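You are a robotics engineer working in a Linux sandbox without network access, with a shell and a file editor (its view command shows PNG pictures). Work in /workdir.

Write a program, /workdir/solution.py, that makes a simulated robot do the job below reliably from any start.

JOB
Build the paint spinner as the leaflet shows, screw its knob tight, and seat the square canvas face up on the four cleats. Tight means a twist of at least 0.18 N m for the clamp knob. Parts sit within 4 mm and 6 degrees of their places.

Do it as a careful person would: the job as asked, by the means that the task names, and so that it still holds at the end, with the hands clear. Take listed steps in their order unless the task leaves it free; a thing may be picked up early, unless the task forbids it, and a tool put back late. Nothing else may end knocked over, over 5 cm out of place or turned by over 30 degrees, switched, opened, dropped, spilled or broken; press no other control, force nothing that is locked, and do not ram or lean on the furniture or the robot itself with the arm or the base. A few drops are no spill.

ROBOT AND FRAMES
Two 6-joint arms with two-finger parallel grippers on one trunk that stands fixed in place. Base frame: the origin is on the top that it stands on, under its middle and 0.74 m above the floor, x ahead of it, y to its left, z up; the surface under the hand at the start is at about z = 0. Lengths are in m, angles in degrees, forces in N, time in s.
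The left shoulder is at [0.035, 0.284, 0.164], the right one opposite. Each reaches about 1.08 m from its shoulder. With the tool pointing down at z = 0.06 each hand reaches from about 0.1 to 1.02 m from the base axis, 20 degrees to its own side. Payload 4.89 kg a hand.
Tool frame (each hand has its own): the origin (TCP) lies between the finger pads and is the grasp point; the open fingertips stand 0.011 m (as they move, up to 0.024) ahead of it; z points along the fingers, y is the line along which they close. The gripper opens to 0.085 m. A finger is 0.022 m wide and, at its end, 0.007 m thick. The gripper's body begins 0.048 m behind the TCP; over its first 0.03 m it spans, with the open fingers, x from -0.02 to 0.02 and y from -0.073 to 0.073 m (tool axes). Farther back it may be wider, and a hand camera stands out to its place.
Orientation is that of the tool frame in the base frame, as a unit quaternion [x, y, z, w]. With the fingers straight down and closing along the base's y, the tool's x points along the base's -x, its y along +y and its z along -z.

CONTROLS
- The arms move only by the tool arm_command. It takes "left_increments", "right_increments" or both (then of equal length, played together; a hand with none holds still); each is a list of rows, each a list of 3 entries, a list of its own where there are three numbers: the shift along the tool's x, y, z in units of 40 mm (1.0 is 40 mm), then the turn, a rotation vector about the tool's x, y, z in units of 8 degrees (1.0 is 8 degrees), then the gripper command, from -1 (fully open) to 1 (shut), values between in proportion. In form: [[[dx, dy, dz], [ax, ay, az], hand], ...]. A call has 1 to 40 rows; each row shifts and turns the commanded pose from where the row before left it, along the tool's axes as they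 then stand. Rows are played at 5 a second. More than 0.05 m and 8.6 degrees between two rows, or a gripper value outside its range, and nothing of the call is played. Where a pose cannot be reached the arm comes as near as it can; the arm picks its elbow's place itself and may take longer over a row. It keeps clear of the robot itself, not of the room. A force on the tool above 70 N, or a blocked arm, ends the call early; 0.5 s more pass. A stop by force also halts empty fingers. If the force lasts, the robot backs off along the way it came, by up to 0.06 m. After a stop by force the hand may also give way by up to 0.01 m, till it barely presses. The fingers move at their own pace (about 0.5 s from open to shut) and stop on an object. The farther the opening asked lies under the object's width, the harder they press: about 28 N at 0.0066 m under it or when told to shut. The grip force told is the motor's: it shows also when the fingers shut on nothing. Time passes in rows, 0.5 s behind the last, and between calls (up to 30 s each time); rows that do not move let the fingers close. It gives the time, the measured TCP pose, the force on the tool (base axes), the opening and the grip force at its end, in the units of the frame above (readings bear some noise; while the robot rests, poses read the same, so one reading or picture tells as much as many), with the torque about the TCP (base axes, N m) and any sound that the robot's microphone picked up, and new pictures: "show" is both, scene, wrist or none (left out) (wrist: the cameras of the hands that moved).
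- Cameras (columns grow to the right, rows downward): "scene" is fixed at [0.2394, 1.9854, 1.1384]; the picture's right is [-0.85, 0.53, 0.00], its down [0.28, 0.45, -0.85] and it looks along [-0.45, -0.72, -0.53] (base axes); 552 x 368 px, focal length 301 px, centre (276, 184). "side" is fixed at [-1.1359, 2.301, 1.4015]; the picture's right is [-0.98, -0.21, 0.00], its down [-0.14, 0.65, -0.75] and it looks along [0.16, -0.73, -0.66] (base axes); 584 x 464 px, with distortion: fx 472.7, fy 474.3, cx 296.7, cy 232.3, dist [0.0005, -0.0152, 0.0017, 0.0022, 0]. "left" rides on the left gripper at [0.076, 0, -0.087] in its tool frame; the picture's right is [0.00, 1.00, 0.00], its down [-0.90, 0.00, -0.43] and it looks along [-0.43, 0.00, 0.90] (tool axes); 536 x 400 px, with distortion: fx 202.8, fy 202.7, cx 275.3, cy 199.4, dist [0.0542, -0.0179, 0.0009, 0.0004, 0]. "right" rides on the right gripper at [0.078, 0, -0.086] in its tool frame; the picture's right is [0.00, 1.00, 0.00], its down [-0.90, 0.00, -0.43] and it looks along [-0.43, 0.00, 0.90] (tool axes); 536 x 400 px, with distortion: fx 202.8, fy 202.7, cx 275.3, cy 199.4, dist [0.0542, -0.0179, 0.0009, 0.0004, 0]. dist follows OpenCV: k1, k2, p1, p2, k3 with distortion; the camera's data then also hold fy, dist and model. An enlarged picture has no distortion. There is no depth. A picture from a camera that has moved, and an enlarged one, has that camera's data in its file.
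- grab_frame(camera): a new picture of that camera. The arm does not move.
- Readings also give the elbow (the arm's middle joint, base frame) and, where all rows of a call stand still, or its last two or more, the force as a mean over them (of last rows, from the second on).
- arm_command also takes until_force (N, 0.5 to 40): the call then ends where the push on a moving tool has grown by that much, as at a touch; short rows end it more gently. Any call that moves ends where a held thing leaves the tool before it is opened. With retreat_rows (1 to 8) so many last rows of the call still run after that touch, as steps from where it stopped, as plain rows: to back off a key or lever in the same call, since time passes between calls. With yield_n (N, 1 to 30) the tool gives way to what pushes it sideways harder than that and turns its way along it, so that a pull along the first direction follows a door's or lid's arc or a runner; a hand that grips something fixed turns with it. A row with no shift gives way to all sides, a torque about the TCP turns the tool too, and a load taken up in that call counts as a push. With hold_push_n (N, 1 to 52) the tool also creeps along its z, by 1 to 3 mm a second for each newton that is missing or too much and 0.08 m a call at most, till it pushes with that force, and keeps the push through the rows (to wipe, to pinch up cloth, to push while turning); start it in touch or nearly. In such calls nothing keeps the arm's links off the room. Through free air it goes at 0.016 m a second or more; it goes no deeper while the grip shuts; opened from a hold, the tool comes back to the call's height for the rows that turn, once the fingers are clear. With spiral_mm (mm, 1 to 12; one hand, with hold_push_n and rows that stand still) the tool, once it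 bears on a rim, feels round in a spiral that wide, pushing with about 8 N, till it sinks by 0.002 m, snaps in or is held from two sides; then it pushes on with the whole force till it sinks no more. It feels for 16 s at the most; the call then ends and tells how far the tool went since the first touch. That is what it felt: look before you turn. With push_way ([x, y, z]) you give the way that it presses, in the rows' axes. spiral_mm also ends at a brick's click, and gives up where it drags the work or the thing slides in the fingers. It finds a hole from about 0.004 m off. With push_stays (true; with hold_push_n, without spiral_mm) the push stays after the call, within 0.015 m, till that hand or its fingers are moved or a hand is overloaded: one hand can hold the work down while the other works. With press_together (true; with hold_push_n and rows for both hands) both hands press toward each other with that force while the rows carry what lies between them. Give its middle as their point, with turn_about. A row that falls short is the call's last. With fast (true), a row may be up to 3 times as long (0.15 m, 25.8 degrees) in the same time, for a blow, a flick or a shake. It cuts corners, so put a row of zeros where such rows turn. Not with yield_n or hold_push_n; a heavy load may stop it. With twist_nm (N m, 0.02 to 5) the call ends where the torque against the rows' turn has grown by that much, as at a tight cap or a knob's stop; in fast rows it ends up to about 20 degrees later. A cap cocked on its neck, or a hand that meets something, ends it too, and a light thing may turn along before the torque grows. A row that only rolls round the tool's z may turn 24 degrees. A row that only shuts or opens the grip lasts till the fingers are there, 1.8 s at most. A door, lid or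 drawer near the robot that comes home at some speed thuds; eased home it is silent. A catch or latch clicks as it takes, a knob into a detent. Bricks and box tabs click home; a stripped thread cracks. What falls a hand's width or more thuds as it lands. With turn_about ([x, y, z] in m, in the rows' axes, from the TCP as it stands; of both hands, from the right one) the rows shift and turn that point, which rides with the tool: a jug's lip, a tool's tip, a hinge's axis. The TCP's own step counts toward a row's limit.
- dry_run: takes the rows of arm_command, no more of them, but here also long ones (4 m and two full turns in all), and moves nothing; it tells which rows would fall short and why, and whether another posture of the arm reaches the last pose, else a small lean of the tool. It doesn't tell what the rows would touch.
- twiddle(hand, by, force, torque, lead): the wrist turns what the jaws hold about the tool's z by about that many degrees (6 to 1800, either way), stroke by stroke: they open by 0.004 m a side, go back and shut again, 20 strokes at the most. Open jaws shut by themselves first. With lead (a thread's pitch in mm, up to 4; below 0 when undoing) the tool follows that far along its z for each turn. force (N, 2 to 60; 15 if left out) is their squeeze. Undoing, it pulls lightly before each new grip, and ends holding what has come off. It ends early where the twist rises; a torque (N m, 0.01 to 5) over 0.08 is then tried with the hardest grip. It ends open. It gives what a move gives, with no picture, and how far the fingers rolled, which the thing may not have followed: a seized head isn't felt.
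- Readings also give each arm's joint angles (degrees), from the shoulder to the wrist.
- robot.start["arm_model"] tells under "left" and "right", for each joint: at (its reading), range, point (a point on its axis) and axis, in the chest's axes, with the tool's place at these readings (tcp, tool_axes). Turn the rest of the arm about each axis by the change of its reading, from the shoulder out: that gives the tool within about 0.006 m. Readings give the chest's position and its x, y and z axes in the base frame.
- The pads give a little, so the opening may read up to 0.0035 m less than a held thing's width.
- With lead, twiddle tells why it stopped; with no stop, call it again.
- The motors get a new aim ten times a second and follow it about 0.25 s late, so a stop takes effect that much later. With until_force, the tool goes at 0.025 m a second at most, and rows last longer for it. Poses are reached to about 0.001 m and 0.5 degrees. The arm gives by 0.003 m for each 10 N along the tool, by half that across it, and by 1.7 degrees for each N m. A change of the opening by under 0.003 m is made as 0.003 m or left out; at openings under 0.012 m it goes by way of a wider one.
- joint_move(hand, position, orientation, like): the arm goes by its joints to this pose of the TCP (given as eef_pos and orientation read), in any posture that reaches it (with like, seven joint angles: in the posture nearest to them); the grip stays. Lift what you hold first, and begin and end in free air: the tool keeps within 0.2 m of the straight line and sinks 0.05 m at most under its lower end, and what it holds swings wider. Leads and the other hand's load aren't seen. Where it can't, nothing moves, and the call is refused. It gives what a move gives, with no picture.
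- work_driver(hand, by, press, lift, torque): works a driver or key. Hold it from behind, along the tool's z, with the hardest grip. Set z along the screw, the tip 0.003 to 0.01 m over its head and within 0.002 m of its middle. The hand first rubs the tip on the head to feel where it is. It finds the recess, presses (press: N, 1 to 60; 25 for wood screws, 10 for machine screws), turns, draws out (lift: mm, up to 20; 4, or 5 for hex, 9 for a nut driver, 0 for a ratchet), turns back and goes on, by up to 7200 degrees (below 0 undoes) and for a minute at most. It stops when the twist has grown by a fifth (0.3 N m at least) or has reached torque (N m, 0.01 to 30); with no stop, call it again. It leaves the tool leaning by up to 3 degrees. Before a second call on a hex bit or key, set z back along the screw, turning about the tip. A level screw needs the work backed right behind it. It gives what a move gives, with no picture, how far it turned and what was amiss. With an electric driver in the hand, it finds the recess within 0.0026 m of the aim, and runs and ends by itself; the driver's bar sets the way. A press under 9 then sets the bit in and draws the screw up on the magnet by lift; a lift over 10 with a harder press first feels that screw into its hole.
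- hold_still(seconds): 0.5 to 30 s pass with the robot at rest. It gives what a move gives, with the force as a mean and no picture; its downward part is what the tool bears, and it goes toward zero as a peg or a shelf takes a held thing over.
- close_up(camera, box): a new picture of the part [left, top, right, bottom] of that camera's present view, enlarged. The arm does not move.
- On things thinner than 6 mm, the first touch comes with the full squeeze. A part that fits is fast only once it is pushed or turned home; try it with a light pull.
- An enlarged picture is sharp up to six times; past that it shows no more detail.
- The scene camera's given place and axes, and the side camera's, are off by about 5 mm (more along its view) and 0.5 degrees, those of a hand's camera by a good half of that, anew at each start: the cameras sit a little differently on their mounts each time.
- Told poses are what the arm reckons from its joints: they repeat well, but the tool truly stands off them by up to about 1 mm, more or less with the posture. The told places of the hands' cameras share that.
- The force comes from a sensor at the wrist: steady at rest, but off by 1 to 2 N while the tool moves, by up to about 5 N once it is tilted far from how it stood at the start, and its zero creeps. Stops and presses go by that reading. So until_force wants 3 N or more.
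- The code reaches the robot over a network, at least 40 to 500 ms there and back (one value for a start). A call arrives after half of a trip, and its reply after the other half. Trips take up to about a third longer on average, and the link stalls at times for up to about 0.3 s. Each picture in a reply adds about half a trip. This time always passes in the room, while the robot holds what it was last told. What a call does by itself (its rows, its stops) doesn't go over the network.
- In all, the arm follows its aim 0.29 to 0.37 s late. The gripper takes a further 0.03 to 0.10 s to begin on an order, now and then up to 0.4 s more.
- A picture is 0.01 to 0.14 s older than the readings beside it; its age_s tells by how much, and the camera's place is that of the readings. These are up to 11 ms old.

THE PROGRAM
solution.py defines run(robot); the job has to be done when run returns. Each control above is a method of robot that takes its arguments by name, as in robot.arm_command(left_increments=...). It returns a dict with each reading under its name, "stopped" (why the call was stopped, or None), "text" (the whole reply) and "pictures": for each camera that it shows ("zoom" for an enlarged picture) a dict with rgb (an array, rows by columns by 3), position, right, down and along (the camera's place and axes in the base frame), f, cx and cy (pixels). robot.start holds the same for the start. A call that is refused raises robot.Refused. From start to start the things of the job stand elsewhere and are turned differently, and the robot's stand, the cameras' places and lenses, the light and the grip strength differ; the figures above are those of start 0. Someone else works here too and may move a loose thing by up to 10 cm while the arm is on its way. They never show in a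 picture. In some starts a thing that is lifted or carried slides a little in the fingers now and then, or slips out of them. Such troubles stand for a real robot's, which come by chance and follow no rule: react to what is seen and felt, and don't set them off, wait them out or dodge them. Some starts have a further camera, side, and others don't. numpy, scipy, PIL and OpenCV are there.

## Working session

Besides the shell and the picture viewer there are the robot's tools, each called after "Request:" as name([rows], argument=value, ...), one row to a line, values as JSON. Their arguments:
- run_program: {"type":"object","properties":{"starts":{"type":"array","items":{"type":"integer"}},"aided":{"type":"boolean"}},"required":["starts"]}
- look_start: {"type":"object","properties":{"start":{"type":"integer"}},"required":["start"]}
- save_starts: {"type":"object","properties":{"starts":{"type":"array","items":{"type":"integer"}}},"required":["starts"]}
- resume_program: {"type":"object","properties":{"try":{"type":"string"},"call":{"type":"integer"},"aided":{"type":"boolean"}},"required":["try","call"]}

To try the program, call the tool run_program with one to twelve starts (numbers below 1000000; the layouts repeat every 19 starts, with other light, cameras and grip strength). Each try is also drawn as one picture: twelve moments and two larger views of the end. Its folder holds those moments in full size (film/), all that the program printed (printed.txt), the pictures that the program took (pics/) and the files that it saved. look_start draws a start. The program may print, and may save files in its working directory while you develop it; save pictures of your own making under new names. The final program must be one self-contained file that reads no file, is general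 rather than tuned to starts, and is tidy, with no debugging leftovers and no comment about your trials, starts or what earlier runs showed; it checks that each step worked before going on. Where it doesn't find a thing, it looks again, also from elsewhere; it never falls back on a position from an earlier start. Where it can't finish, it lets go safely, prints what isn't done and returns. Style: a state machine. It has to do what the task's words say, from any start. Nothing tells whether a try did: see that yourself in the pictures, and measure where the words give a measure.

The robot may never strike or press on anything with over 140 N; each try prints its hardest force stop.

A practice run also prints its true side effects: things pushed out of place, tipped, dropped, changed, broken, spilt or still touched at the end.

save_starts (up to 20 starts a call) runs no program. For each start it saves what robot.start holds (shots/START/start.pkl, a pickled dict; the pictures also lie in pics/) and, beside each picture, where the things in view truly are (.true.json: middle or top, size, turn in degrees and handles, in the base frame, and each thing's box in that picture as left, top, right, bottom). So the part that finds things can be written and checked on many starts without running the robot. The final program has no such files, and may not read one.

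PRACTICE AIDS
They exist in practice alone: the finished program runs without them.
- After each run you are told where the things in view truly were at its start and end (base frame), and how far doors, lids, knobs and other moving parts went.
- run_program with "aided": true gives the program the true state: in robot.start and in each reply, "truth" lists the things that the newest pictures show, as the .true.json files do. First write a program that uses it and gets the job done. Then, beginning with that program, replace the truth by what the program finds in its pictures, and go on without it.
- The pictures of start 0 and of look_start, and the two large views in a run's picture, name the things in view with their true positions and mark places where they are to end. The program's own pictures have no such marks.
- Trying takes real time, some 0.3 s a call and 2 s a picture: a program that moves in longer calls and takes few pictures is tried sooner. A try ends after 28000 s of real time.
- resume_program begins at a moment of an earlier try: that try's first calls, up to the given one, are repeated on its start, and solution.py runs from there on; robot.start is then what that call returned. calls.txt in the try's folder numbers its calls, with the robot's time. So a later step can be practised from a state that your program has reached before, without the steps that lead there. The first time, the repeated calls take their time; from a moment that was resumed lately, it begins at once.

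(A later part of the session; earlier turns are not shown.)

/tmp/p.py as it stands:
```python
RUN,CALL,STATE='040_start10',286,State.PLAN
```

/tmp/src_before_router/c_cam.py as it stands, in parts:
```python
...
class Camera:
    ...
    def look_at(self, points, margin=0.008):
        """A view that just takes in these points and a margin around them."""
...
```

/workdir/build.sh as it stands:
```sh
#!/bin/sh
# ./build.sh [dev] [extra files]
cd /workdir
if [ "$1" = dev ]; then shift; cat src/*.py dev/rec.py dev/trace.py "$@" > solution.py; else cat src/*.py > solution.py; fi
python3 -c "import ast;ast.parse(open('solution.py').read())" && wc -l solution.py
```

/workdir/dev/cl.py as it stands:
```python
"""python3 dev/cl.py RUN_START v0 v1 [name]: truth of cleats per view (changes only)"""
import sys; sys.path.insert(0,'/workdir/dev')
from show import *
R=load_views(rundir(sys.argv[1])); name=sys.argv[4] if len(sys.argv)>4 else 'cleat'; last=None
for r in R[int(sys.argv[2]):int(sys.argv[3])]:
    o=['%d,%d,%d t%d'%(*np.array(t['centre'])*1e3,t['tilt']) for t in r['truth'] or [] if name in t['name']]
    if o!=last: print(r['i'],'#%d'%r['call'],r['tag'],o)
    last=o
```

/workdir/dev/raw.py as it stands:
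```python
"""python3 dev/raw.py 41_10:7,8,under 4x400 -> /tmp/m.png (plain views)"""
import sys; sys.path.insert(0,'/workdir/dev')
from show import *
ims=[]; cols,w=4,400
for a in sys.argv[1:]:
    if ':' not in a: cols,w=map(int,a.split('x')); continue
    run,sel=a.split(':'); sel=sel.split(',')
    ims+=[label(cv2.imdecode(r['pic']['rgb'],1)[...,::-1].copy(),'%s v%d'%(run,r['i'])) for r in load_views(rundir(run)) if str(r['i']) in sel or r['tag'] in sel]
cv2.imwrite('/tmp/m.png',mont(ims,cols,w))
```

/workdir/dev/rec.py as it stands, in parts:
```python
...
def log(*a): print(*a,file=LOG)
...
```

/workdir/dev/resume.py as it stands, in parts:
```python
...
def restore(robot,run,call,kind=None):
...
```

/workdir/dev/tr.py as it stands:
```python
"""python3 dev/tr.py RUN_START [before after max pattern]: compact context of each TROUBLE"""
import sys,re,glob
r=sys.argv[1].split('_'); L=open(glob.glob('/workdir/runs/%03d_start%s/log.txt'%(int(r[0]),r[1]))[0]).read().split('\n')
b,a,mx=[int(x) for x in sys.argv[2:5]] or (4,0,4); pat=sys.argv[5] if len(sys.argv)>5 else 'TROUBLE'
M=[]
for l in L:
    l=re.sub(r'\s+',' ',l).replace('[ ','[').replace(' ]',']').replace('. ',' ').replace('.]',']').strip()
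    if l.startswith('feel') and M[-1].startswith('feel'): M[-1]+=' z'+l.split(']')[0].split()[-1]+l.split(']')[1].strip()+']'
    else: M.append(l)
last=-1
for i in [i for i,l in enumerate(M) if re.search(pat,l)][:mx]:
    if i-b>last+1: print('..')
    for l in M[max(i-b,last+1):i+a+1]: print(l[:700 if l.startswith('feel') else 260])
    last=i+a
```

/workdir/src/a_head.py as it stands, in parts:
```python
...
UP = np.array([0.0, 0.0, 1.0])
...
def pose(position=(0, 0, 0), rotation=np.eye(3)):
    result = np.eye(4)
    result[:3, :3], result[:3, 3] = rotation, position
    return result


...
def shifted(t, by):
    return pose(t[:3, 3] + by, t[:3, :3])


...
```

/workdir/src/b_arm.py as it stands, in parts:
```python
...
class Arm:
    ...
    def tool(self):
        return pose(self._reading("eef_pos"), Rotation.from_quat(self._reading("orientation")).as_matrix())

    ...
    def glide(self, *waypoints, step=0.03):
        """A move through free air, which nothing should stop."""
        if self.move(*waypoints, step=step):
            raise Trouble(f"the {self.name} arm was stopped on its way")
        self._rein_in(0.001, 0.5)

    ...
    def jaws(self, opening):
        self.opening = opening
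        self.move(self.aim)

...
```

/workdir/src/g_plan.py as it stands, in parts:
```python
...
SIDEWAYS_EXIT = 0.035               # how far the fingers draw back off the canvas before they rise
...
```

Request:
run_program(starts=[19,20,21,22,23,24,25,26,27,28,29,30], aided=true)

```text
start 19: the program ran to its end; ended at 1317 s after 614 calls; force stops 0; side effects: none; picture: runs/042_start19/film.png
truly, at the start (base frame, m): spinner foot middle [0.404, -0.049, 0.037], turned 136.0 degrees; thrust bearing middle [0.301, 0.145, 0.014], turned 17.0 degrees; spinner hub middle [0.239, 0.3, 0.039], turned 38.0 degrees; lower arm middle [0.484, 0.207, 0.015], turned -96.0 degrees; upper arm middle [0.405, 0.23, 0.015], turned -90.0 degrees; brass washer middle [0.245, -0.215, 0.019], turned -90.0 degrees; canvas cleat middle [0.491, -0.198, 0.033], turned 113.0 degrees; canvas cleat middle [0.381, -0.429, 0.033], turned 124.0 degrees; canvas cleat middle [0.302, -0.416, 0.021], turned 157.0 degrees; canvas cleat middle [0.387, -0.306, 0.033], turned -112.0 degrees; square canvas middle [0.44, -0.285, 0.085], turned -90.0 degrees; spinner leaflet middle [0.63, -0.035, 0.133], turned -90.0 degrees; spinner board middle [0.355, -0.035, 0.017], turned -90.0 degrees
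truly, at the end (base frame, m): spinner foot middle [0.403, -0.049, 0.037], turned 135.0 degrees; thrust bearing middle [0.403, -0.05, 0.038], turned 25.0 degrees; spinner hub middle [0.404, -0.049, 0.073], turned 22.0 degrees; lower arm middle [0.404, -0.049, 0.082], turned -67.0 degrees; upper arm middle [0.404, -0.049, 0.082], turned -159.0 degrees; brass washer middle [0.405, -0.049, 0.09], turned -75.0 degrees; canvas cleat middle [0.39, 0.114, 0.021], turned -99.0 degrees; canvas cleat middle [0.363, 0.099, 0.021], turned -81.0 degrees; canvas cleat middle [0.226, -0.163, 0.021], turned 101.0 degrees; canvas cleat middle [0.419, 0.109, 0.021], turned -50.0 degrees; square canvas middle [0.497, -0.046, 0.083], turned 0.0 degrees; clamp knob middle [0.405, -0.049, 0.1], turned -78.0 degrees
APPROACH: the cleat is not where it was
APPROACH: the cleat lies otherwise than it seemed to
CHECK: the canvas does not sit in its place
AUDIT: the spinner has moved or turned
AUDIT: the spinner is not where it was
SURVEY: the canvas was not found
GRASP: the fingers did not close on the canvas as they should
GRASP: the fingers met something on their way to the cleat
GRASP: the fingers met something on their way to the cleat
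GRASP: the fingers met something on their way to the cleat
GRASP: the fingers met something on their way to the cleat
GRASP: the fingers met something on their way to the cleat
GRASP: the fingers met something on their way to the cleat
GRASP: the fingers met something on their way to the cleat
GRASP: the fingers met something on their way to the cleat
GRASP: the fingers met something on their way to the cleat
GRASP: the fingers met something on their way to the cleat
GRASP: the fingers met something on their way to the cleat
GRASP: the fingers met something on their way to the cleat
Not done: put in a cleat; put in a cleat; put in a cleat; seat the canvas

start 20: the program ran to its end; ended at 869 s after 391 calls; force stops 0; side effects: none; picture: runs/042_start20/film.png
truly, at the start (base frame, m): spinner foot middle [0.379, -0.049, 0.037], turned 92.0 degrees; thrust bearing middle [0.308, -0.15, 0.014], turned 74.0 degrees; spinner hub middle [0.207, -0.002, 0.039], turned -85.0 degrees; lower arm middle [0.344, 0.205, 0.015], turned 91.0 degrees; upper arm middle [0.429, 0.235, 0.015], turned -105.0 degrees; canvas cleat middle [0.401, -0.191, 0.033], turned 167.0 degrees; canvas cleat middle [0.318, -0.419, 0.033], turned -146.0 degrees; canvas cleat middle [0.457, -0.387, 0.033], turned 89.0 degrees; canvas cleat middle [0.403, -0.261, 0.033], turned 82.0 degrees; square canvas middle [0.44, -0.285, 0.085], turned -90.0 degrees; spinner leaflet middle [0.633, -0.065, 0.133], turned -90.0 degrees; spinner board middle [0.355, -0.035, 0.017], turned -90.0 degrees; mailer leaflet middle [0.624, 0.485, 0.133], turned -90.0 degrees
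truly, at the end (base frame, m): spinner foot middle [0.379, -0.049, 0.037], turned 92.0 degrees; thrust bearing middle [0.379, -0.048, 0.038], turned 66.0 degrees; spinner hub middle [0.379, -0.048, 0.073], turned -125.0 degrees; lower arm middle [0.378, -0.048, 0.081], turned 145.0 degrees; upper arm middle [0.379, -0.049, 0.081], turned -124.0 degrees; canvas cleat middle [0.436, -0.088, 0.1], turned -126.0 degrees; canvas cleat middle [0.34, -0.107, 0.1], turned 54.0 degrees; square canvas middle [0.378, -0.049, 0.122], turned 10.0 degrees
The spinner is built, its knob is tight and the canvas is seated.

start 21: the program ran to its end; ended at 858 s after 378 calls; force stops 0; side effects: none; picture: runs/042_start21/film.png
truly, at the start (base frame, m): spinner foot middle [0.37, 0.057, 0.037], turned 77.0 degrees; thrust bearing middle [0.301, 0.206, 0.014], turned -159.0 degrees; spinner hub middle [0.2, 0.135, 0.039], turned -60.0 degrees; lower arm middle [0.321, 0.392, 0.015], turned -89.0 degrees; upper arm middle [0.417, 0.415, 0.015], turned -72.0 degrees; brass washer middle [0.245, -0.115, 0.019], turned -90.0 degrees; canvas cleat middle [0.325, -0.105, 0.034], turned -90.0 degrees; canvas cleat middle [0.5, -0.167, 0.033], turned 87.0 degrees; canvas cleat middle [0.424, -0.307, 0.033], turned -85.0 degrees; canvas cleat middle [0.399, -0.229, 0.033], turned 13.0 degrees; square canvas middle [0.44, -0.185, 0.085], turned -90.0 degrees; clamp knob middle [0.178, -0.237, 0.01], turned 49.0 degrees; mailer leaflet middle [0.624, 0.585, 0.133], turned -90.0 degrees; spinner leaflet middle [0.63, 0.065, 0.133], turned -90.0 degrees
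truly, at the end (base frame, m): spinner foot middle [0.37, 0.057, 0.037], turned 77.0 degrees; thrust bearing middle [0.37, 0.056, 0.038], turned 180.0 degrees; spinner hub middle [0.37, 0.056, 0.073], turned -52.0 degrees; lower arm middle [0.37, 0.057, 0.081], turned -51.0 degrees; upper arm middle [0.37, 0.056, 0.081], turned 40.0 degrees; canvas cleat middle [0.424, 0.1, 0.1], turned -61.0 degrees; square canvas middle [0.37, 0.056, 0.122], turned 174.0 degrees
AUDIT: the right arm cannot reach its pose
The spinner is built, its knob is tight and the canvas is seated.

start 22: the program ran to its end; ended at 899 s after 375 calls; force stops 0; side effects: none; picture: runs/042_start22/film.png
truly, at the start (base frame, m): spinner foot middle [0.358, 0.081, 0.037], turned 131.0 degrees; spinner hub middle [0.172, 0.28, 0.039], turned 143.0 degrees; lower arm middle [0.275, 0.314, 0.015], turned -85.0 degrees; upper arm middle [0.419, 0.318, 0.015], turned 93.0 degrees; canvas cleat middle [0.41, -0.118, 0.033], turned -117.0 degrees; canvas cleat middle [0.329, -0.259, 0.033], turned 117.0 degrees; canvas cleat middle [0.434, -0.222, 0.033], turned 54.0 degrees; canvas cleat middle [0.306, -0.37, 0.033], turned -55.0 degrees; square canvas middle [0.39, -0.235, 0.085], turned -90.0 degrees; spinner leaflet middle [0.585, -0.007, 0.133], turned -91.0 degrees; mailer leaflet middle [0.574, 0.535, 0.133], turned -90.0 degrees; spinner board middle [0.305, 0.015, 0.017], turned -90.0 degrees
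truly, at the end (base frame, m): spinner foot middle [0.358, 0.081, 0.037], turned 131.0 degrees; thrust bearing middle [0.358, 0.082, 0.038], turned -115.0 degrees; spinner hub middle [0.358, 0.081, 0.073], turned -125.0 degrees; lower arm middle [0.358, 0.081, 0.081], turned -34.0 degrees; upper arm middle [0.357, 0.081, 0.081], turned -124.0 degrees; canvas cleat middle [0.396, 0.139, 0.1], turned -92.0 degrees; square canvas middle [0.358, 0.082, 0.122], turned 11.0 degrees
The spinner is built, its knob is tight and the canvas is seated.

start 23: the program ran to its end; ended at 1021 s after 446 calls; force stops 0; side effects: none; picture: runs/042_start23/film.png
truly, at the start (base frame, m): spinner foot middle [0.32, 0.065, 0.037], turned -90.0 degrees; spinner hub middle [0.204, 0.37, 0.039], turned -35.0 degrees; lower arm middle [0.346, 0.432, 0.015], turned 75.0 degrees; upper arm middle [0.445, 0.376, 0.015], turned -86.0 degrees; canvas cleat middle [0.461, 0.167, 0.033], turned -105.0 degrees; canvas cleat middle [0.402, -0.254, 0.033], turned 4.0 degrees; canvas cleat middle [0.494, -0.184, 0.033], turned -19.0 degrees; canvas cleat middle [0.375, -0.308, 0.033], turned 175.0 degrees; square canvas middle [0.44, -0.185, 0.085], turned -90.0 degrees; spinner leaflet middle [0.63, 0.065, 0.133], turned -90.0 degrees; spinner board middle [0.355, 0.065, 0.017], turned -90.0 degrees; mailer leaflet middle [0.624, 0.585, 0.133], turned -90.0 degrees
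truly, at the end (base frame, m): spinner foot middle [0.32, 0.065, 0.037], turned -90.0 degrees; thrust bearing middle [0.32, 0.065, 0.038], turned 27.0 degrees; spinner hub middle [0.32, 0.065, 0.073], turned -25.0 degrees; lower arm middle [0.319, 0.065, 0.081], turned -26.0 degrees; upper arm middle [0.319, 0.065, 0.081], turned -115.0 degrees; canvas cleat middle [0.348, 0.128, 0.1], turned -15.0 degrees; canvas cleat middle [0.29, 0.002, 0.1], turned -23.0 degrees; canvas cleat middle [0.257, 0.095, 0.1], turned -84.0 degrees; square canvas middle [0.318, 0.065, 0.122], turned -160.0 degrees; spinner board middle [0.355, 0.065, 0.017], turned -90.0 degrees
APPROACH: the hub is not where it was
CARRY: the cleat slipped out of the fingers
CARRY: the cleat slipped out of the fingers
APPROACH: the cleat lies otherwise than it seemed to
The spinner is built, its knob is tight and the canvas is seated.

start 24: the program ran to its end; ended at 886 s after 388 calls; force stops 0; side effects: none; picture: runs/042_start24/film.png
truly, at the start (base frame, m): spinner foot middle [0.271, -0.031, 0.037], turned 163.0 degrees; spinner hub middle [0.073, 0.1, 0.03], turned 37.0 degrees; lower arm middle [0.295, 0.28, 0.015], turned -90.0 degrees; upper arm middle [0.355, 0.28, 0.015], turned -90.0 degrees; canvas cleat middle [0.403, 0.008, 0.033], turned 45.0 degrees; canvas cleat middle [0.465, -0.274, 0.033], turned -21.0 degrees; square canvas middle [0.39, -0.235, 0.085], turned -90.0 degrees; spinner leaflet middle [0.58, 0.015, 0.133], turned -90.0 degrees; mailer leaflet middle [0.574, 0.535, 0.133], turned -90.0 degrees
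truly, at the end (base frame, m): spinner foot middle [0.271, -0.031, 0.037], turned 163.0 degrees; thrust bearing middle [0.271, -0.031, 0.038], turned 73.0 degrees; spinner hub middle [0.271, -0.031, 0.073], turned 168.0 degrees; lower arm middle [0.271, -0.031, 0.081], turned 168.0 degrees; upper arm middle [0.271, -0.031, 0.081], turned -102.0 degrees; canvas cleat middle [0.203, -0.016, 0.1], turned -38.0 degrees; canvas cleat middle [0.285, 0.037, 0.1], turned 106.0 degrees; square canvas middle [0.271, -0.031, 0.122], turned -147.0 degrees
The spinner is built, its knob is tight and the canvas is seated.

start 25: the program ran to its end; ended at 1027 s after 414 calls; force stops 0; side effects: none; picture: runs/042_start25/film.png
truly, at the start (base frame, m): spinner foot middle [0.425, 0.055, 0.037], turned -18.0 degrees; thrust bearing middle [0.253, 0.179, 0.014], turned -2.0 degrees; spinner hub middle [0.194, 0.356, 0.039], turned -55.0 degrees; lower arm middle [0.335, 0.329, 0.015], turned -90.0 degrees; upper arm middle [0.41, 0.39, 0.015], turned -89.0 degrees; brass washer middle [0.235, -0.116, 0.019], turned -90.0 degrees; canvas cleat middle [0.384, -0.148, 0.033], turned 106.0 degrees; canvas cleat middle [0.388, -0.195, 0.033], turned 80.0 degrees; canvas cleat middle [0.408, -0.318, 0.033], turned 14.0 degrees; canvas cleat middle [0.336, -0.238, 0.033], turned -156.0 degrees; square canvas middle [0.43, -0.186, 0.085], turned -90.0 degrees; clamp knob middle [0.269, -0.332, 0.017], turned -99.0 degrees; spinner leaflet middle [0.635, 0.043, 0.133], turned -89.0 degrees; mailer leaflet middle [0.624, 0.585, 0.133], turned -90.0 degrees; spinner board middle [0.345, 0.064, 0.017], turned -90.0 degrees
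truly, at the end (base frame, m): spinner foot middle [0.425, 0.055, 0.037], turned -18.0 degrees; thrust bearing middle [0.426, 0.055, 0.038], turned -17.0 degrees; spinner hub middle [0.425, 0.055, 0.073], turned -42.0 degrees; lower arm middle [0.425, 0.055, 0.081], turned -131.0 degrees; upper arm middle [0.425, 0.055, 0.081], turned -42.0 degrees; canvas cleat middle [0.476, 0.009, 0.1], turned 51.0 degrees; square canvas middle [0.425, 0.055, 0.122], turned 93.0 degrees
The spinner is built, its knob is tight and the canvas is seated.

start 26: the program ran to its end; ended at 997 s after 372 calls; force stops 0; side effects: none; picture: runs/042_start26/film.png
truly, at the start (base frame, m): spinner foot middle [0.27, 0.015, 0.037], turned -90.0 degrees; thrust bearing middle [0.124, 0.296, 0.009], turned -46.0 degrees; spinner hub middle [0.156, 0.205, 0.039], turned -167.0 degrees; lower arm middle [0.295, 0.28, 0.015], turned -90.0 degrees; upper arm middle [0.38, 0.264, 0.015], turned 101.0 degrees; brass washer middle [0.195, -0.165, 0.019], turned -90.0 degrees; canvas cleat middle [0.398, 0.038, 0.033], turned 104.0 degrees; canvas cleat middle [0.294, -0.375, 0.033], turned -101.0 degrees; canvas cleat middle [0.465, -0.29, 0.033], turned -68.0 degrees; square canvas middle [0.39, -0.235, 0.085], turned -90.0 degrees; clamp knob middle [-0.01, -0.121, 0.008], turned 108.0 degrees; spinner leaflet middle [0.585, -0.008, 0.133], turned -90.0 degrees; mailer leaflet middle [0.573, 0.535, 0.133], turned -90.0 degrees; spinner board middle [0.305, 0.015, 0.017], turned -90.0 degrees
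truly, at the end (base frame, m): spinner foot middle [0.27, 0.015, 0.037], turned -90.0 degrees; thrust bearing middle [0.27, 0.016, 0.038], turned -130.0 degrees; spinner hub middle [0.27, 0.016, 0.073], turned -132.0 degrees; lower arm middle [0.269, 0.015, 0.081], turned -42.0 degrees; upper arm middle [0.269, 0.015, 0.081], turned -131.0 degrees; brass washer middle [0.269, 0.016, 0.089], turned -53.0 degrees; canvas cleat middle [0.218, 0.061, 0.1], turned -22.0 degrees; canvas cleat middle [0.314, 0.068, 0.1], turned -56.0 degrees; canvas cleat middle [0.224, -0.037, 0.1], turned -110.0 degrees; square canvas middle [0.27, 0.016, 0.122], turned -176.0 degrees; clamp knob middle [0.27, 0.016, 0.099], turned 63.0 degrees
APPROACH: the bearing is not where it was
The spinner is built, its knob is tight and the canvas is seated.

start 27: the program ran to its end; ended at 1698 s after 952 calls; force stops 0; side effects: none; picture: runs/042_start27/film.png
truly, at the start (base frame, m): spinner foot middle [0.329, 0.129, 0.037], turned 126.0 degrees; spinner hub middle [0.193, 0.395, 0.039], turned 105.0 degrees; lower arm middle [0.321, 0.394, 0.015], turned -88.0 degrees; upper arm middle [0.405, 0.417, 0.015], turned -73.0 degrees; canvas cleat middle [0.476, 0.164, 0.033], turned 105.0 degrees; canvas cleat middle [0.375, -0.27, 0.033], turned -16.0 degrees; canvas cleat middle [0.415, -0.319, 0.033], turned 149.0 degrees; canvas cleat middle [0.361, -0.325, 0.033], turned 116.0 degrees; square canvas middle [0.44, -0.185, 0.085], turned -90.0 degrees; clamp knob middle [0.125, 0.096, 0.008], turned -44.0 degrees; spinner leaflet middle [0.63, 0.065, 0.133], turned -90.0 degrees; mailer leaflet middle [0.624, 0.585, 0.133], turned -90.0 degrees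; spinner board middle [0.355, 0.065, 0.017], turned -90.0 degrees
truly, at the end (base frame, m): spinner foot middle [0.329, 0.129, 0.037], turned 126.0 degrees; thrust bearing middle [0.329, 0.128, 0.038], turned -61.0 degrees; spinner hub middle [0.329, 0.129, 0.073], turned 55.0 degrees; lower arm middle [0.329, 0.129, 0.081], turned -34.0 degrees; upper arm middle [0.329, 0.129, 0.081], turned 55.0 degrees; brass washer middle [0.329, 0.129, 0.089], turned -139.0 degrees; canvas cleat middle [0.369, 0.186, 0.1], turned -42.0 degrees; canvas cleat middle [0.386, 0.09, 0.1], turned 70.0 degrees; canvas cleat middle [0.271, 0.168, 0.1], turned -91.0 degrees; canvas cleat middle [0.289, 0.072, 0.1], turned 116.0 degrees; square canvas middle [0.288, -0.078, 0.028], turned -96.0 degrees; clamp knob middle [0.329, 0.129, 0.099], turned 109.0 degrees
CARRY: the canvas slipped out of the fingers
SURVEY: the canvas was not found
SURVEY: the canvas was not found
SURVEY: the canvas was not found
SURVEY: the canvas was not found
SURVEY: the canvas was not found
SURVEY: the canvas was not found
SURVEY: the canvas was not found
SURVEY: the canvas was not found
SURVEY: the canvas was not found
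SURVEY: the canvas was not found
SURVEY: the canvas was not found
SURVEY: the canvas was not found
Not done: seat the canvas

start 28: the program ran to its end; ended at 920 s after 398 calls; force stops 0; side effects: none; picture: runs/042_start28/film.png
truly, at the start (base frame, m): spinner foot middle [0.402, 0.075, 0.037], turned -179.0 degrees; spinner hub middle [0.203, 0.095, 0.039], turned -47.0 degrees; lower arm middle [0.295, 0.33, 0.015], turned -90.0 degrees; upper arm middle [0.393, 0.343, 0.015], turned 107.0 degrees; square canvas middle [0.39, -0.185, 0.085], turned -90.0 degrees; spinner leaflet middle [0.585, 0.057, 0.133], turned -90.0 degrees; spinner board middle [0.305, 0.065, 0.017], turned -90.0 degrees; mailer leaflet middle [0.574, 0.585, 0.133], turned -90.0 degrees
truly, at the end (base frame, m): spinner foot middle [0.402, 0.075, 0.037], turned -179.0 degrees; thrust bearing middle [0.402, 0.075, 0.038], turned 137.0 degrees; spinner hub middle [0.402, 0.075, 0.073], turned -96.0 degrees; lower arm middle [0.402, 0.075, 0.081], turned 175.0 degrees; upper arm middle [0.402, 0.075, 0.081], turned 85.0 degrees; canvas cleat middle [0.471, 0.069, 0.1], turned -160.0 degrees; square canvas middle [0.402, 0.076, 0.122], turned 130.0 degrees
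GRASP: the left arm cannot reach its pose
CARRY: the left arm cannot reach its pose
CARRY: the left arm cannot reach its pose
The spinner is built, its knob is tight and the canvas is seated.

start 29: the program ran to its end; ended at 1347 s after 655 calls; force stops 0; side effects: none; picture: runs/042_start29/film.png
truly, at the start (base frame, m): spinner foot middle [0.416, -0.014, 0.037], turned 122.0 degrees; thrust bearing middle [0.193, 0.038, 0.014], turned -69.0 degrees; spinner hub middle [0.192, 0.343, 0.039], turned 116.0 degrees; lower arm middle [0.337, 0.341, 0.015], turned -103.0 degrees; upper arm middle [0.437, 0.332, 0.015], turned -105.0 degrees; brass washer middle [0.245, -0.165, 0.019], turned -90.0 degrees; canvas cleat middle [0.383, -0.17, 0.033], turned -154.0 degrees; canvas cleat middle [0.498, -0.258, 0.033], turned 177.0 degrees; canvas cleat middle [0.378, -0.308, 0.021], turned 93.0 degrees; canvas cleat middle [0.327, -0.439, 0.012], turned 132.0 degrees; square canvas middle [0.44, -0.235, 0.085], turned -90.0 degrees; clamp knob middle [0.251, -0.291, 0.017], turned -141.0 degrees; spinner leaflet middle [0.63, 0.015, 0.133], turned -90.0 degrees; spinner board middle [0.355, 0.015, 0.017], turned -90.0 degrees
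truly, at the end (base frame, m): spinner foot middle [0.416, -0.014, 0.037], turned 122.0 degrees; thrust bearing middle [0.416, -0.014, 0.038], turned -63.0 degrees; spinner hub middle [0.416, -0.014, 0.073], turned 46.0 degrees; lower arm middle [0.416, -0.015, 0.081], turned -135.0 degrees; upper arm middle [0.416, -0.014, 0.081], turned -43.0 degrees; canvas cleat middle [0.365, 0.033, 0.101], turned -93.0 degrees; canvas cleat middle [0.518, -0.006, 0.022], turned 94.0 degrees; canvas cleat middle [0.368, -0.064, 0.1], turned 6.0 degrees; canvas cleat middle [0.465, 0.034, 0.101], turned 129.0 degrees; square canvas middle [0.412, -0.066, 0.111], turned 70.0 degrees; clamp knob middle [0.416, -0.014, 0.099], turned 158.0 degrees
CHECK: the canvas does not sit in its place
AUDIT: the spinner is not where it was
SURVEY: the canvas was not found
AUDIT: the spinner is not where it was
SURVEY: the canvas was not found
AUDIT: the spinner is not where it was
SURVEY: the canvas was not found
AUDIT: the spinner is not where it was
SURVEY: the canvas was not found
AUDIT: the spinner is not where it was
SURVEY: the canvas was not found
AUDIT: the spinner is not where it was
SURVEY: the canvas was not found
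Not done: seat the canvas

start 30: the program ran to its end; ended at 1268 s after 573 calls; force stops 0; side effects: none; picture: runs/042_start30/film.png
truly, at the start (base frame, m): spinner foot middle [0.302, -0.07, 0.037], turned -147.0 degrees; spinner hub middle [0.21, 0.264, 0.039], turned -56.0 degrees; lower arm middle [0.294, 0.302, 0.015], turned 96.0 degrees; upper arm middle [0.367, 0.173, 0.015], turned 96.0 degrees; canvas cleat middle [0.447, -0.367, 0.033], turned 141.0 degrees; square canvas middle [0.387, -0.321, 0.085], turned -90.0 degrees; spinner leaflet middle [0.58, -0.085, 0.133], turned -90.0 degrees; mailer leaflet middle [0.574, 0.435, 0.133], turned -90.0 degrees; spinner board middle [0.301, -0.072, 0.017], turned -90.0 degrees
truly, at the end (base frame, m): spinner foot middle [0.302, -0.07, 0.037], turned -147.0 degrees; thrust bearing middle [0.301, -0.069, 0.038], turned -180.0 degrees; spinner hub middle [0.301, -0.069, 0.073], turned -147.0 degrees; lower arm middle [0.301, -0.069, 0.081], turned 123.0 degrees; upper arm middle [0.301, -0.07, 0.081], turned -146.0 degrees; canvas cleat middle [0.339, -0.127, 0.1], turned -62.0 degrees; canvas cleat middle [0.359, -0.031, 0.1], turned 143.0 degrees; square canvas middle [0.301, -0.069, 0.122], turned -11.0 degrees
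APPROACH: the bearing lies otherwise than it seemed to
CARRY: the lower arm slipped out of the fingers
GRASP: the upper arm slipped out of the fingers
GRASP: the washer slipped out of the fingers
CARRY: the cleat slipped out of the fingers
CARRY: the cleat slipped out of the fingers
APPROACH: the cleat lies otherwise than it seemed to
APPROACH: the cleat lies otherwise than it seemed to
The spinner is built, its knob is tight and the canvas is seated.
```

```bash
cd /workdir; export OMP_NUM_THREADS=1 OPENBLAS_NUM_THREADS=1; for s in 19 29; do python3 dev/tr.py 42_$s 13 1 1 "canvas does not sit" | cut -c1-520; done; python3 dev/tr.py 42_27 9 1 1 "canvas slipped" | cut -c1-300; python3 dev/tr.py 42_28 3 1 3 "cannot reach" | cut -c1-400;  python3 dev/tr.py 42_21 3 1 3 "cannot reach" | cut -c1-400
```

```text
..
APPROACH canvas #360 t821 cpu45
locate v97 sh 0.62 hub [403.7 -50.2 72.7] t0 y153 | err [-0.3 -1.2 -0.3] t0 y62.0
inspect v98 sh 0.88 True canvas [439.8 -284.4 84.4] t90 y-90 | err [-0.2 0.6 -0.6] t90 y-90.0
GRASP canvas #365 t833 cpu47
#368 arm_com right {'until_force': 5} [0.4396, -0.2844, 0.165] F [-0.1, -0.4, -0.9] w 0.0359
#370 arm_com right {'until_force': 12} [0.4395, -0.2845, 0.2144] F [-0.3, -0.6, -2.6] w 0.0168
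CARRY canvas #370 t844 cpu47
INSERT canvas #373 t869 cpu47
locate v99 sh 0.63 hub [405.7 -51.2 72.7] t0 y153 | err [1.7 -2.2 -0.3] t0 y62.0
gauge v100 sh 0.92 canvas [402.7 -50.2 162.4] t0 y18 | err [-0.3 -1.2 -0.6] t0 y18.0 d [-0.2 0.7 -0.1] r [0.1 -0.1 -0.3] w 16.8
feel [378.3 26.1 136.5] [-0.01 -1.92 0.52] z136[0.03 -1.91 0.5] z134.4[0.06 -2.09 0.93] z133.5[0.13 -2.13 0.75] z133.5[0.12 -2.13 0.79] z132.1[0.02 -2.39 0.89] z131.1[0.03 -2.35 1] z129.9[0.06 -2.45 1.17] z128.6[0.22 -2.46 1.23] z127.3[0.17 -2.16 1.05] z127.3[0.18 -2.08 1.06] z126.2[0.03 -2.03 0.95]
CHECK canvas #390 t895 cpu48
is_seated v101 sh 0.47 False canvas [409.6 -45.7 122.1] t2 y-168 | err [-8.4 -1.7 -4.9] t6 y13.0
TROUBLE check the canvas does not sit in its place
RECOVER canvas #391 t895 cpu48
..
locate v93 sh 0.58 hub [414.7 -14.8 72.8] t0 y46 | err [-1.3 -0.8 -0.2] t0 y45.0
inspect v94 sh 0.93 True canvas [440.1 -235.6 84.3] t90 y-90 | err [0.1 -0.6 -0.7] t90 y-90.0
GRASP canvas #340 t791 cpu41
#343 arm_com right {'until_force': 5} [0.4403, -0.2163, 0.1644] F [-0.5, 1.0, 0.7] w 0.0343
#345 arm_com right {'until_force': 12} [0.44, -0.2165, 0.2132] F [-0.4, 0.9, -1.0] w 0.0168
CARRY canvas #345 t803 cpu41
#347 joint_m right {'hand': 'right'} [0.4864, -0.2115, 0.4923] F [-1.4, 0.2, -5.8] w 0.0168
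INSERT canvas #349 t819 cpu42
locate v95 sh 0.59 hub [414.3 -16.8 72.8] t0 y45 | err [-1.7 -2.8 -0.2] t0 y45.0
gauge v96 sh 0.85 canvas [408.8 -11.7 164.7] t1 y93 | err [-1.2 0.3 0.7] t0 y94.0 d [-4 -0.1 -4] r [-0.4 -2.8 -0.1] w 16.8
feel [338.7 -33.9 134.6] [-3.05 1.64 -3.6] z134.4[-3.06 1.65 -3.57] z133.4[-3.12 1.45 -3.49] z131.9[-3.03 1.46 -3.5] z130.7[-3.21 1.55 -3.53] z129.5[-3.57 1.7 -3.4] z129.5[-3.6 1.75 -3.5] z128.3[-3.62 1.66 -3.65] z127[-3.38 1.79 -3.32] z125.6[-3.26 1.95 -3.46] z124.5[-3.3 1.87 -3.6] z124.5[-3.31 1.9 -3.61]
CHECK canvas #366 t848 cpu42
is_seated v97 sh 0.13 False canvas None
TROUBLE check the canvas does not sit in its place
RECOVER canvas #367 t848 cpu43
..
plan left cost 1.4+7.8 lean 14/90 w 17 [51 40 61 90 100 -39] [55 49 74 33 129 -90]
APPROACH canvas #320 t738 cpu37
locate v93 sh 0.67 hub [327.8 129.2 72.8] t0 y146 | err [-1.2 0.2 -0.2] t0 y55.0
inspect v94 sh 0.98 True canvas [439.4 -184.8 84.3] t90 y-90 | err [-0.6 0.2 -0.7] t90 y-90.0
GRASP canvas #326 t760 cpu38
#329 arm_com left {'until_force': 5} [0.4398, -0.1893, 0.1639] F [0.0, -0.5, -0.2] w 0.0365
#331 arm_com left {'until_force': 12} [0.4399, -0.1889, 0.2133] F [0.0, -0.6, -1.8] w 0.0167
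CARRY canvas #331 t771 cpu38
#332 arm_com left {} [0.3793, -0.1045, 0.2604] F [-1.2, -2.0, -0.9] w 0.0 stopped in row 12 (left hand): the held thing left the tool; the commanded pose is now the measured one ['heard: thud']
TROUBLE carry the canvas slipped out of the fingers
RECOVER canvas #332 t775 cpu39
..
GRASP bearing #51 t111 cpu22
#53 arm_com left {'until_force': 5} [0.1846, 0.421, 0.0341] F [1.1, 0.9, -1.6] w 0.0492
#55 arm_com left {'until_force': 12} [0.1846, 0.421, 0.036] F [1.4, 1.3, -2.0] w 0.0296 ["left hand out of reach, approached as far as the arm can: row 2 (row 2: the arm would meet the robot's body; short by 0.005 m and 0.0 degrees)"]
TROUBLE grasp the left arm cannot reach its pose
RECOVER bearing #55 t119 cpu22
..
CARRY bearing #56 t120 cpu22
gauge v21 sh 0.89 bearing [173.9 420.8 16.3] t0 y0 | err [-0.1 -0.2 0.3] t0 y-111.0 d [0.2 -0.5 -0.5] r [0.1 0.1 0.1] w 29.6
#58 arm_com left {} [0.1846, 0.4209, 0.036] F [1.2, 1.4, -2.1] w 0.0296 ["left hand out of reach, approached as far as the arm can: row 2 (row 2: the arm would meet the robot's body; short by 0.015 m and 0.0 degrees)"]
TROUBLE carry the left arm cannot reach its pose
RECOVER bearing #58 t122 cpu22
..
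CARRY bearing #59 t124 cpu22
gauge v22 sh 0.89 bearing [173.9 420.8 16.3] t0 y0 | err [-0.1 -0.2 0.3] t0 y-111.0 d [-0 0 0] r [0.1 0.1 0.1] w 29.6
#61 arm_com left {} [0.1846, 0.4209, 0.036] F [1.5, 1.7, -2.2] w 0.0296 ["left hand out of reach, approached as far as the arm can: row 2 (row 2: the arm would meet the robot's body; short by 0.019 m and 0.0 degrees)"]
TROUBLE carry the left arm cannot reach its pose
RECOVER bearing #61 t126 cpu22
..
is_seated v97 sh 0.88 True canvas [370.3 56 122.2] t0 y174 | err [0.3 0 0.2] t0 y174.0
locate v98 sh 0.81 hub [370.7 56.2 72.8] t0 y129 | err [0.7 0.2 -0.2] t0 y-52.0
#365 arm_com right {} [0.2831, 0.0523, 0.3087] F [-0.9, -1.4, 4.0] w 0.0372 ['right hand out of reach, approached as far as the arm can: row 6 (row 6: the arm would meet the other arm; short by 0.016 m and 1.0 degrees)']
TROUBLE audit the right arm cannot reach its pose
RECOVER #365 t826 cpu38
```

```bash
cd /workdir && export OMP_NUM_THREADS=1 OPENBLAS_NUM_THREADS=1; python3 dev/raw.py 42_19:97,100,101 42_29:93,96,97 3x500; python3 dev/cl.py 42_19 97 103; python3 dev/cl.py 42_19 100 103 "square canvas"; python3 dev/cl.py 42_29 93 99;  python3 dev/cl.py 42_29 96 99 "square canvas"; sed -n 386,392p runs/042_start19/calls.txt | cut -c1-300; sed -n 362,368p runs/042_start29/calls.txt | cut -c1-300
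```

```text
97 #362 locate ['466,-81,100 t0', '342,-18,100 t0', '371,-110,100 t0', '437,12,100 t0']
101 #391 is_seated ['390,114,21 t80', '364,99,21 t80', '362,-104,100 t0', '449,6,101 t7']
100 #375 gauge ['403,-49,163 t0']
101 #391 is_seated ['418,-44,127 t6']
93 #337 locate ['366,34,100 t0', '466,-63,100 t0', '366,-64,100 t0', '465,34,100 t0']
97 #367 is_seated ['365,33,101 t1', '518,-6,22 t89', '368,-64,100 t1', '464,35,101 t1']
98 #372 is_seated ['365,33,101 t1', '518,-6,22 t89', '368,-64,100 t1', '465,34,101 t1']
96 #351 gauge ['410,-12,164 t0']
97 #367 is_seated ['412,-66,111 t13']
386 888.6 s arm_command
387 890.3 s arm_command
388 892.0 s arm_command
389 893.2 s arm_command
390 895.3 s arm_command
391 895.3 s close_up
392 904.7 s arm_command
362 840.4 s arm_command
363 842.3 s arm_command
364 844.1 s arm_command
365 845.5 s arm_command
366 847.7 s arm_command
367 847.9 s close_up
368 852.8 s arm_command
```

View /tmp/m.png

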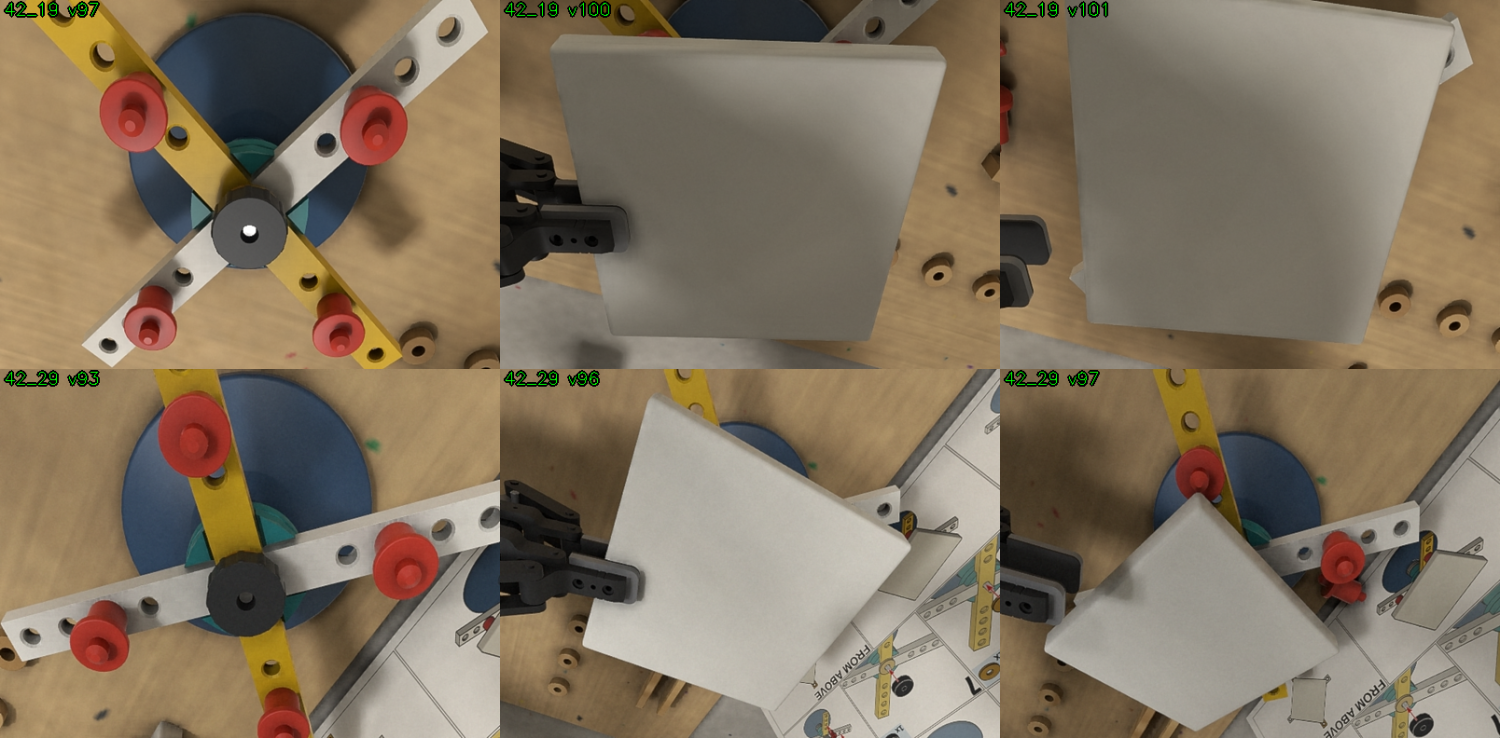

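```bash
cd /workdir && cat dev/x_can3.py; cat > dev/x_rel.py <<'EOF'
def state(job,w,tag):
    sc=job.scene; w.camera.look_at(sc.top,0.14)
    T=TRUTH['last']; log(tag,'v%d'%(NV[0]-1),(job.arm.tool[:3,3]*1e3).round(1),'w%.1f'%(job.arm.width*1e3),job.arm.force,[(t['name'][-6:],(np.array(t['centre'])*1e3).round().astype(int).tolist(),int(t['tilt'])) for t in T if t['name'] in('canvas cleat','square canvas','upper arm')])
def run(robot):
    job=restore(robot,RUN,CALL); arm=job.arm; w=arm.other; arm.aim=arm.tool
    state(job,w,'before')
    arm.load=None; arm.jaws(0.027); state(job,w,'open')
    out=arm.aim@pose(-SIDEWAYS_EXIT*UP); arm.glide(out,out,step=0.015); state(job,w,'out')
    arm.glide(shifted(out,0.04*UP),step=0.015); state(job,w,'up')
EOF
echo "RUN,CALL='042_start19',373" > /tmp/p.py; ./build.sh dev dev/resume.py /tmp/p.py dev/x_rel.py
```

```text
def run(robot):
    job=restore(robot,RUN,CALL); arm=job.arm; arm.aim=arm.tool; there=arm.aim; arm.load=None; rng=np.random.default_rng(2)
    def T():
        TAG[0]='w'; arm.other.camera.look_at(job.part.corners,0.03); D={t['name']:t for t in TRUTH['last']}
        ok=all(t['centre'][2]>0.09 for t in TRUTH['last'] if 'canvas' in t['name'])
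        c,l=D['square canvas'],D['lower arm']
        return ok,upright(c['centre'],c['yaw']),upright(np.r_[l['centre'][:2],0.122],c['yaw']+wrap(l['yaw']+45-c['yaw'],90)),max(t['tilt'] for t in TRUTH['last'] if 'canvas' in t['name'])
    for n in range(36):
        arm.settle(shifted(arm.aim,0.012*UP),step=0.002); ok,C,L,_=T()
        e=np.r_[rng.uniform(-1,1,2)*(1.5+n/20),rng.uniform(0.5,3.5)]; a=rng.uniform(-1,1)
        there=L@upright(e*MM,a)@inverse(C)@arm.tool
        arm.settle(shifted(there,0.011*UP)); home=job.ease_in(there); ok1,C,L,t1=T()
        if home: arm.jaws(0.0267)
        ok,C2,L2,t2=T(); log('T',n,e.round(1),round(a,1),home,ok1,t1,ok,t2,'z',C2[2,3],'spin',round(wrap(yaw_of(L2)-yaw_of(L),90)))
        if not ok: break
        if home: arm.settle(shifted(arm.aim,-(e[2]-1)*MM*UP),step=0.005); arm.jaws(0)
2342 solution.py
```

Request:
resume_program(try="042_start19", call=388, aided=true)

```text
start 19: the program ran to its end; ended at 898 s after 8 calls; force stops 0; side effects: none; picture: runs/043_start19/film.png
truly, at the start (base frame, m): spinner foot middle [0.404, -0.049, 0.037], turned 136.0 degrees; thrust bearing middle [0.301, 0.145, 0.014], turned 17.0 degrees; spinner hub middle [0.239, 0.3, 0.039], turned 38.0 degrees; lower arm middle [0.484, 0.207, 0.015], turned -96.0 degrees; upper arm middle [0.405, 0.23, 0.015], turned -90.0 degrees; brass washer middle [0.245, -0.215, 0.019], turned -90.0 degrees; canvas cleat middle [0.491, -0.198, 0.033], turned 113.0 degrees; canvas cleat middle [0.381, -0.429, 0.033], turned 124.0 degrees; canvas cleat middle [0.302, -0.416, 0.021], turned 157.0 degrees; canvas cleat middle [0.387, -0.306, 0.033], turned -112.0 degrees; square canvas middle [0.44, -0.285, 0.085], turned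 -90.0 degrees; spinner leaflet middle [0.63, -0.035, 0.133], turned -90.0 degrees; spinner board middle [0.355, -0.035, 0.017], turned -90.0 degrees
truly, at the end (base frame, m): spinner foot middle [0.404, -0.049, 0.037], turned 136.0 degrees; thrust bearing middle [0.404, -0.05, 0.038], turned 26.0 degrees; spinner hub middle [0.404, -0.049, 0.073], turned 62.0 degrees; lower arm middle [0.404, -0.049, 0.081], turned -27.0 degrees; upper arm middle [0.404, -0.049, 0.081], turned -118.0 degrees; brass washer middle [0.404, -0.049, 0.089], turned -34.0 degrees; canvas cleat middle [0.466, -0.08, 0.1], turned 177.0 degrees; canvas cleat middle [0.342, -0.018, 0.1], turned -114.0 degrees; canvas cleat middle [0.437, 0.012, 0.1], turned -110.0 degrees; square canvas middle [0.404, -0.049, 0.122], turned 18.0 degrees; spinner board middle [0.355, -0.035, 0.017], turned -90.0 degrees; spinner leaflet middle [0.63, -0.035, 0.133], turned -90.0 degrees
```

```bash
cd /workdir && cat runs/043_start19/log.txt | cut -c1-400
```

```text
  #1 hold_st right {'seconds': 0.5} [0.3785, 0.0266, 0.1261] F [0.0, -2.1, 1.1] w 0.0168  
before v0 [378.5  26.6 126.1] w16.8 [ 0.  -2.1  1.1] [('er arm', [404, -49, 81], 0), (' cleat', [466, -81, 100], 0), (' cleat', [342, -18, 100], 0), (' cleat', [372, -110, 100], 0), (' cleat', [437, 12, 100], 0), ('canvas', [404, -49, 126], 0)]
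open v1 [377.9  26.  126. ] w27.3 [ 0.2 -2.   2. ] [('er arm', [404, -49, 81], 0), (' cleat', [466, -80, 100], 0), (' cleat', [342, -18, 100], 0), (' cleat', [372, -110, 100], 0), (' cleat', [437, 12, 100], 0), ('canvas', [404, -49, 122], 0)]
out v2 [367.1  59.4 125.8] w27.3 [ 0.2 -2.4  1.5] [('er arm', [404, -49, 81], 0), (' cleat', [466, -80, 100], 0), (' cleat', [342, -18, 100], 0), (' cleat', [372, -110, 100], 0), (' cleat', [437, 12, 100], 0), ('canvas', [404, -49, 122], 0)]
up v3 [367.4  59.2 165.8] w27.3 [-0.1 -2.   1.5] [('er arm', [404, -49, 81], 0), (' cleat', [466, -80, 100], 0), (' cleat', [342, -18, 100], 0), (' cleat', [372, -110, 100], 0), (' cleat', [437, 12, 100], 0), ('canvas', [404, -49, 122], 0)]
```

```bash
cd /workdir && cat > dev/x_rel2.py <<'EOF'
def run(robot):
    job=restore(robot,RUN,CALL); arm=job.arm; w=arm.other; arm.aim=arm.tool; arm.load=None; arm.opening=0.0268
    state(job,w,'before')
    out=arm.aim@pose(-SIDEWAYS_EXIT*UP); arm.glide(out,out,shifted(out,0.04*UP),step=0.015); state(job,w,'up')
EOF
./build.sh dev dev/resume.py /tmp/p.py dev/x_rel.py dev/x_rel2.py
```

```text
2346 solution.py
```

Request:
resume_program(try="042_start19", call=389, aided=true)

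```text
start 19: the program ran to its end; ended at 897 s after 4 calls; force stops 0; side effects: none; picture: runs/044_start19/film.png
truly, at the start (base frame, m): spinner foot middle [0.404, -0.049, 0.037], turned 136.0 degrees; thrust bearing middle [0.301, 0.145, 0.014], turned 17.0 degrees; spinner hub middle [0.239, 0.3, 0.039], turned 38.0 degrees; lower arm middle [0.484, 0.207, 0.015], turned -96.0 degrees; upper arm middle [0.405, 0.23, 0.015], turned -90.0 degrees; brass washer middle [0.245, -0.215, 0.019], turned -90.0 degrees; canvas cleat middle [0.491, -0.198, 0.033], turned 113.0 degrees; canvas cleat middle [0.381, -0.429, 0.033], turned 124.0 degrees; canvas cleat middle [0.302, -0.416, 0.021], turned 157.0 degrees; canvas cleat middle [0.387, -0.306, 0.033], turned -112.0 degrees; square canvas middle [0.44, -0.285, 0.085], turned -90.0 degrees; spinner leaflet middle [0.63, -0.035, 0.133], turned -90.0 degrees; spinner board middle [0.355, -0.035, 0.017], turned -90.0 degrees
truly, at the end (base frame, m): spinner foot middle [0.404, -0.049, 0.037], turned 136.0 degrees; thrust bearing middle [0.404, -0.05, 0.038], turned 26.0 degrees; spinner hub middle [0.404, -0.049, 0.073], turned 53.0 degrees; lower arm middle [0.404, -0.049, 0.081], turned -36.0 degrees; upper arm middle [0.404, -0.049, 0.081], turned -128.0 degrees; brass washer middle [0.404, -0.05, 0.089], turned -44.0 degrees; canvas cleat middle [0.39, 0.114, 0.021], turned -97.0 degrees; canvas cleat middle [0.364, 0.099, 0.021], turned -79.0 degrees; canvas cleat middle [0.362, -0.104, 0.1], turned -78.0 degrees; canvas cleat middle [0.449, 0.006, 0.101], turned -116.0 degrees; square canvas middle [0.418, -0.044, 0.127], turned 13.0 degrees; clamp knob middle [0.404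, -0.049, 0.099], turned -47.0 degrees; spinner board middle [0.355, -0.035, 0.017], turned -90.0 degrees; spinner leaflet middle [0.63, -0.035, 0.133], turned -90.0 degrees
```

```bash
cd /workdir && cat runs/044_start19/log.txt | cut -c1-400
```

```text
  #1 hold_st right {'seconds': 0.5} [0.3782, 0.026, 0.1252] F [0.0, -2.1, 2.1] w 0.0273  
before v0 [378.2  26.  125.2] w27.3 [ 0.  -2.1  2.1] [('er arm', [404, -49, 81], 0), (' cleat', [390, 114, 21], 80), (' cleat', [364, 99, 21], 80), (' cleat', [362, -104, 100], 0), (' cleat', [449, 6, 101], 7), ('canvas', [418, -44, 127], 5)]
up v1 [367.1  59.8 165.4] w27.3 [ 0.1 -2.1  1.6] [('er arm', [404, -49, 81], 0), (' cleat', [390, 114, 21], 80), (' cleat', [364, 99, 21], 80), (' cleat', [362, -104, 100], 0), (' cleat', [449, 6, 101], 7), ('canvas', [418, -44, 127], 6)]
```

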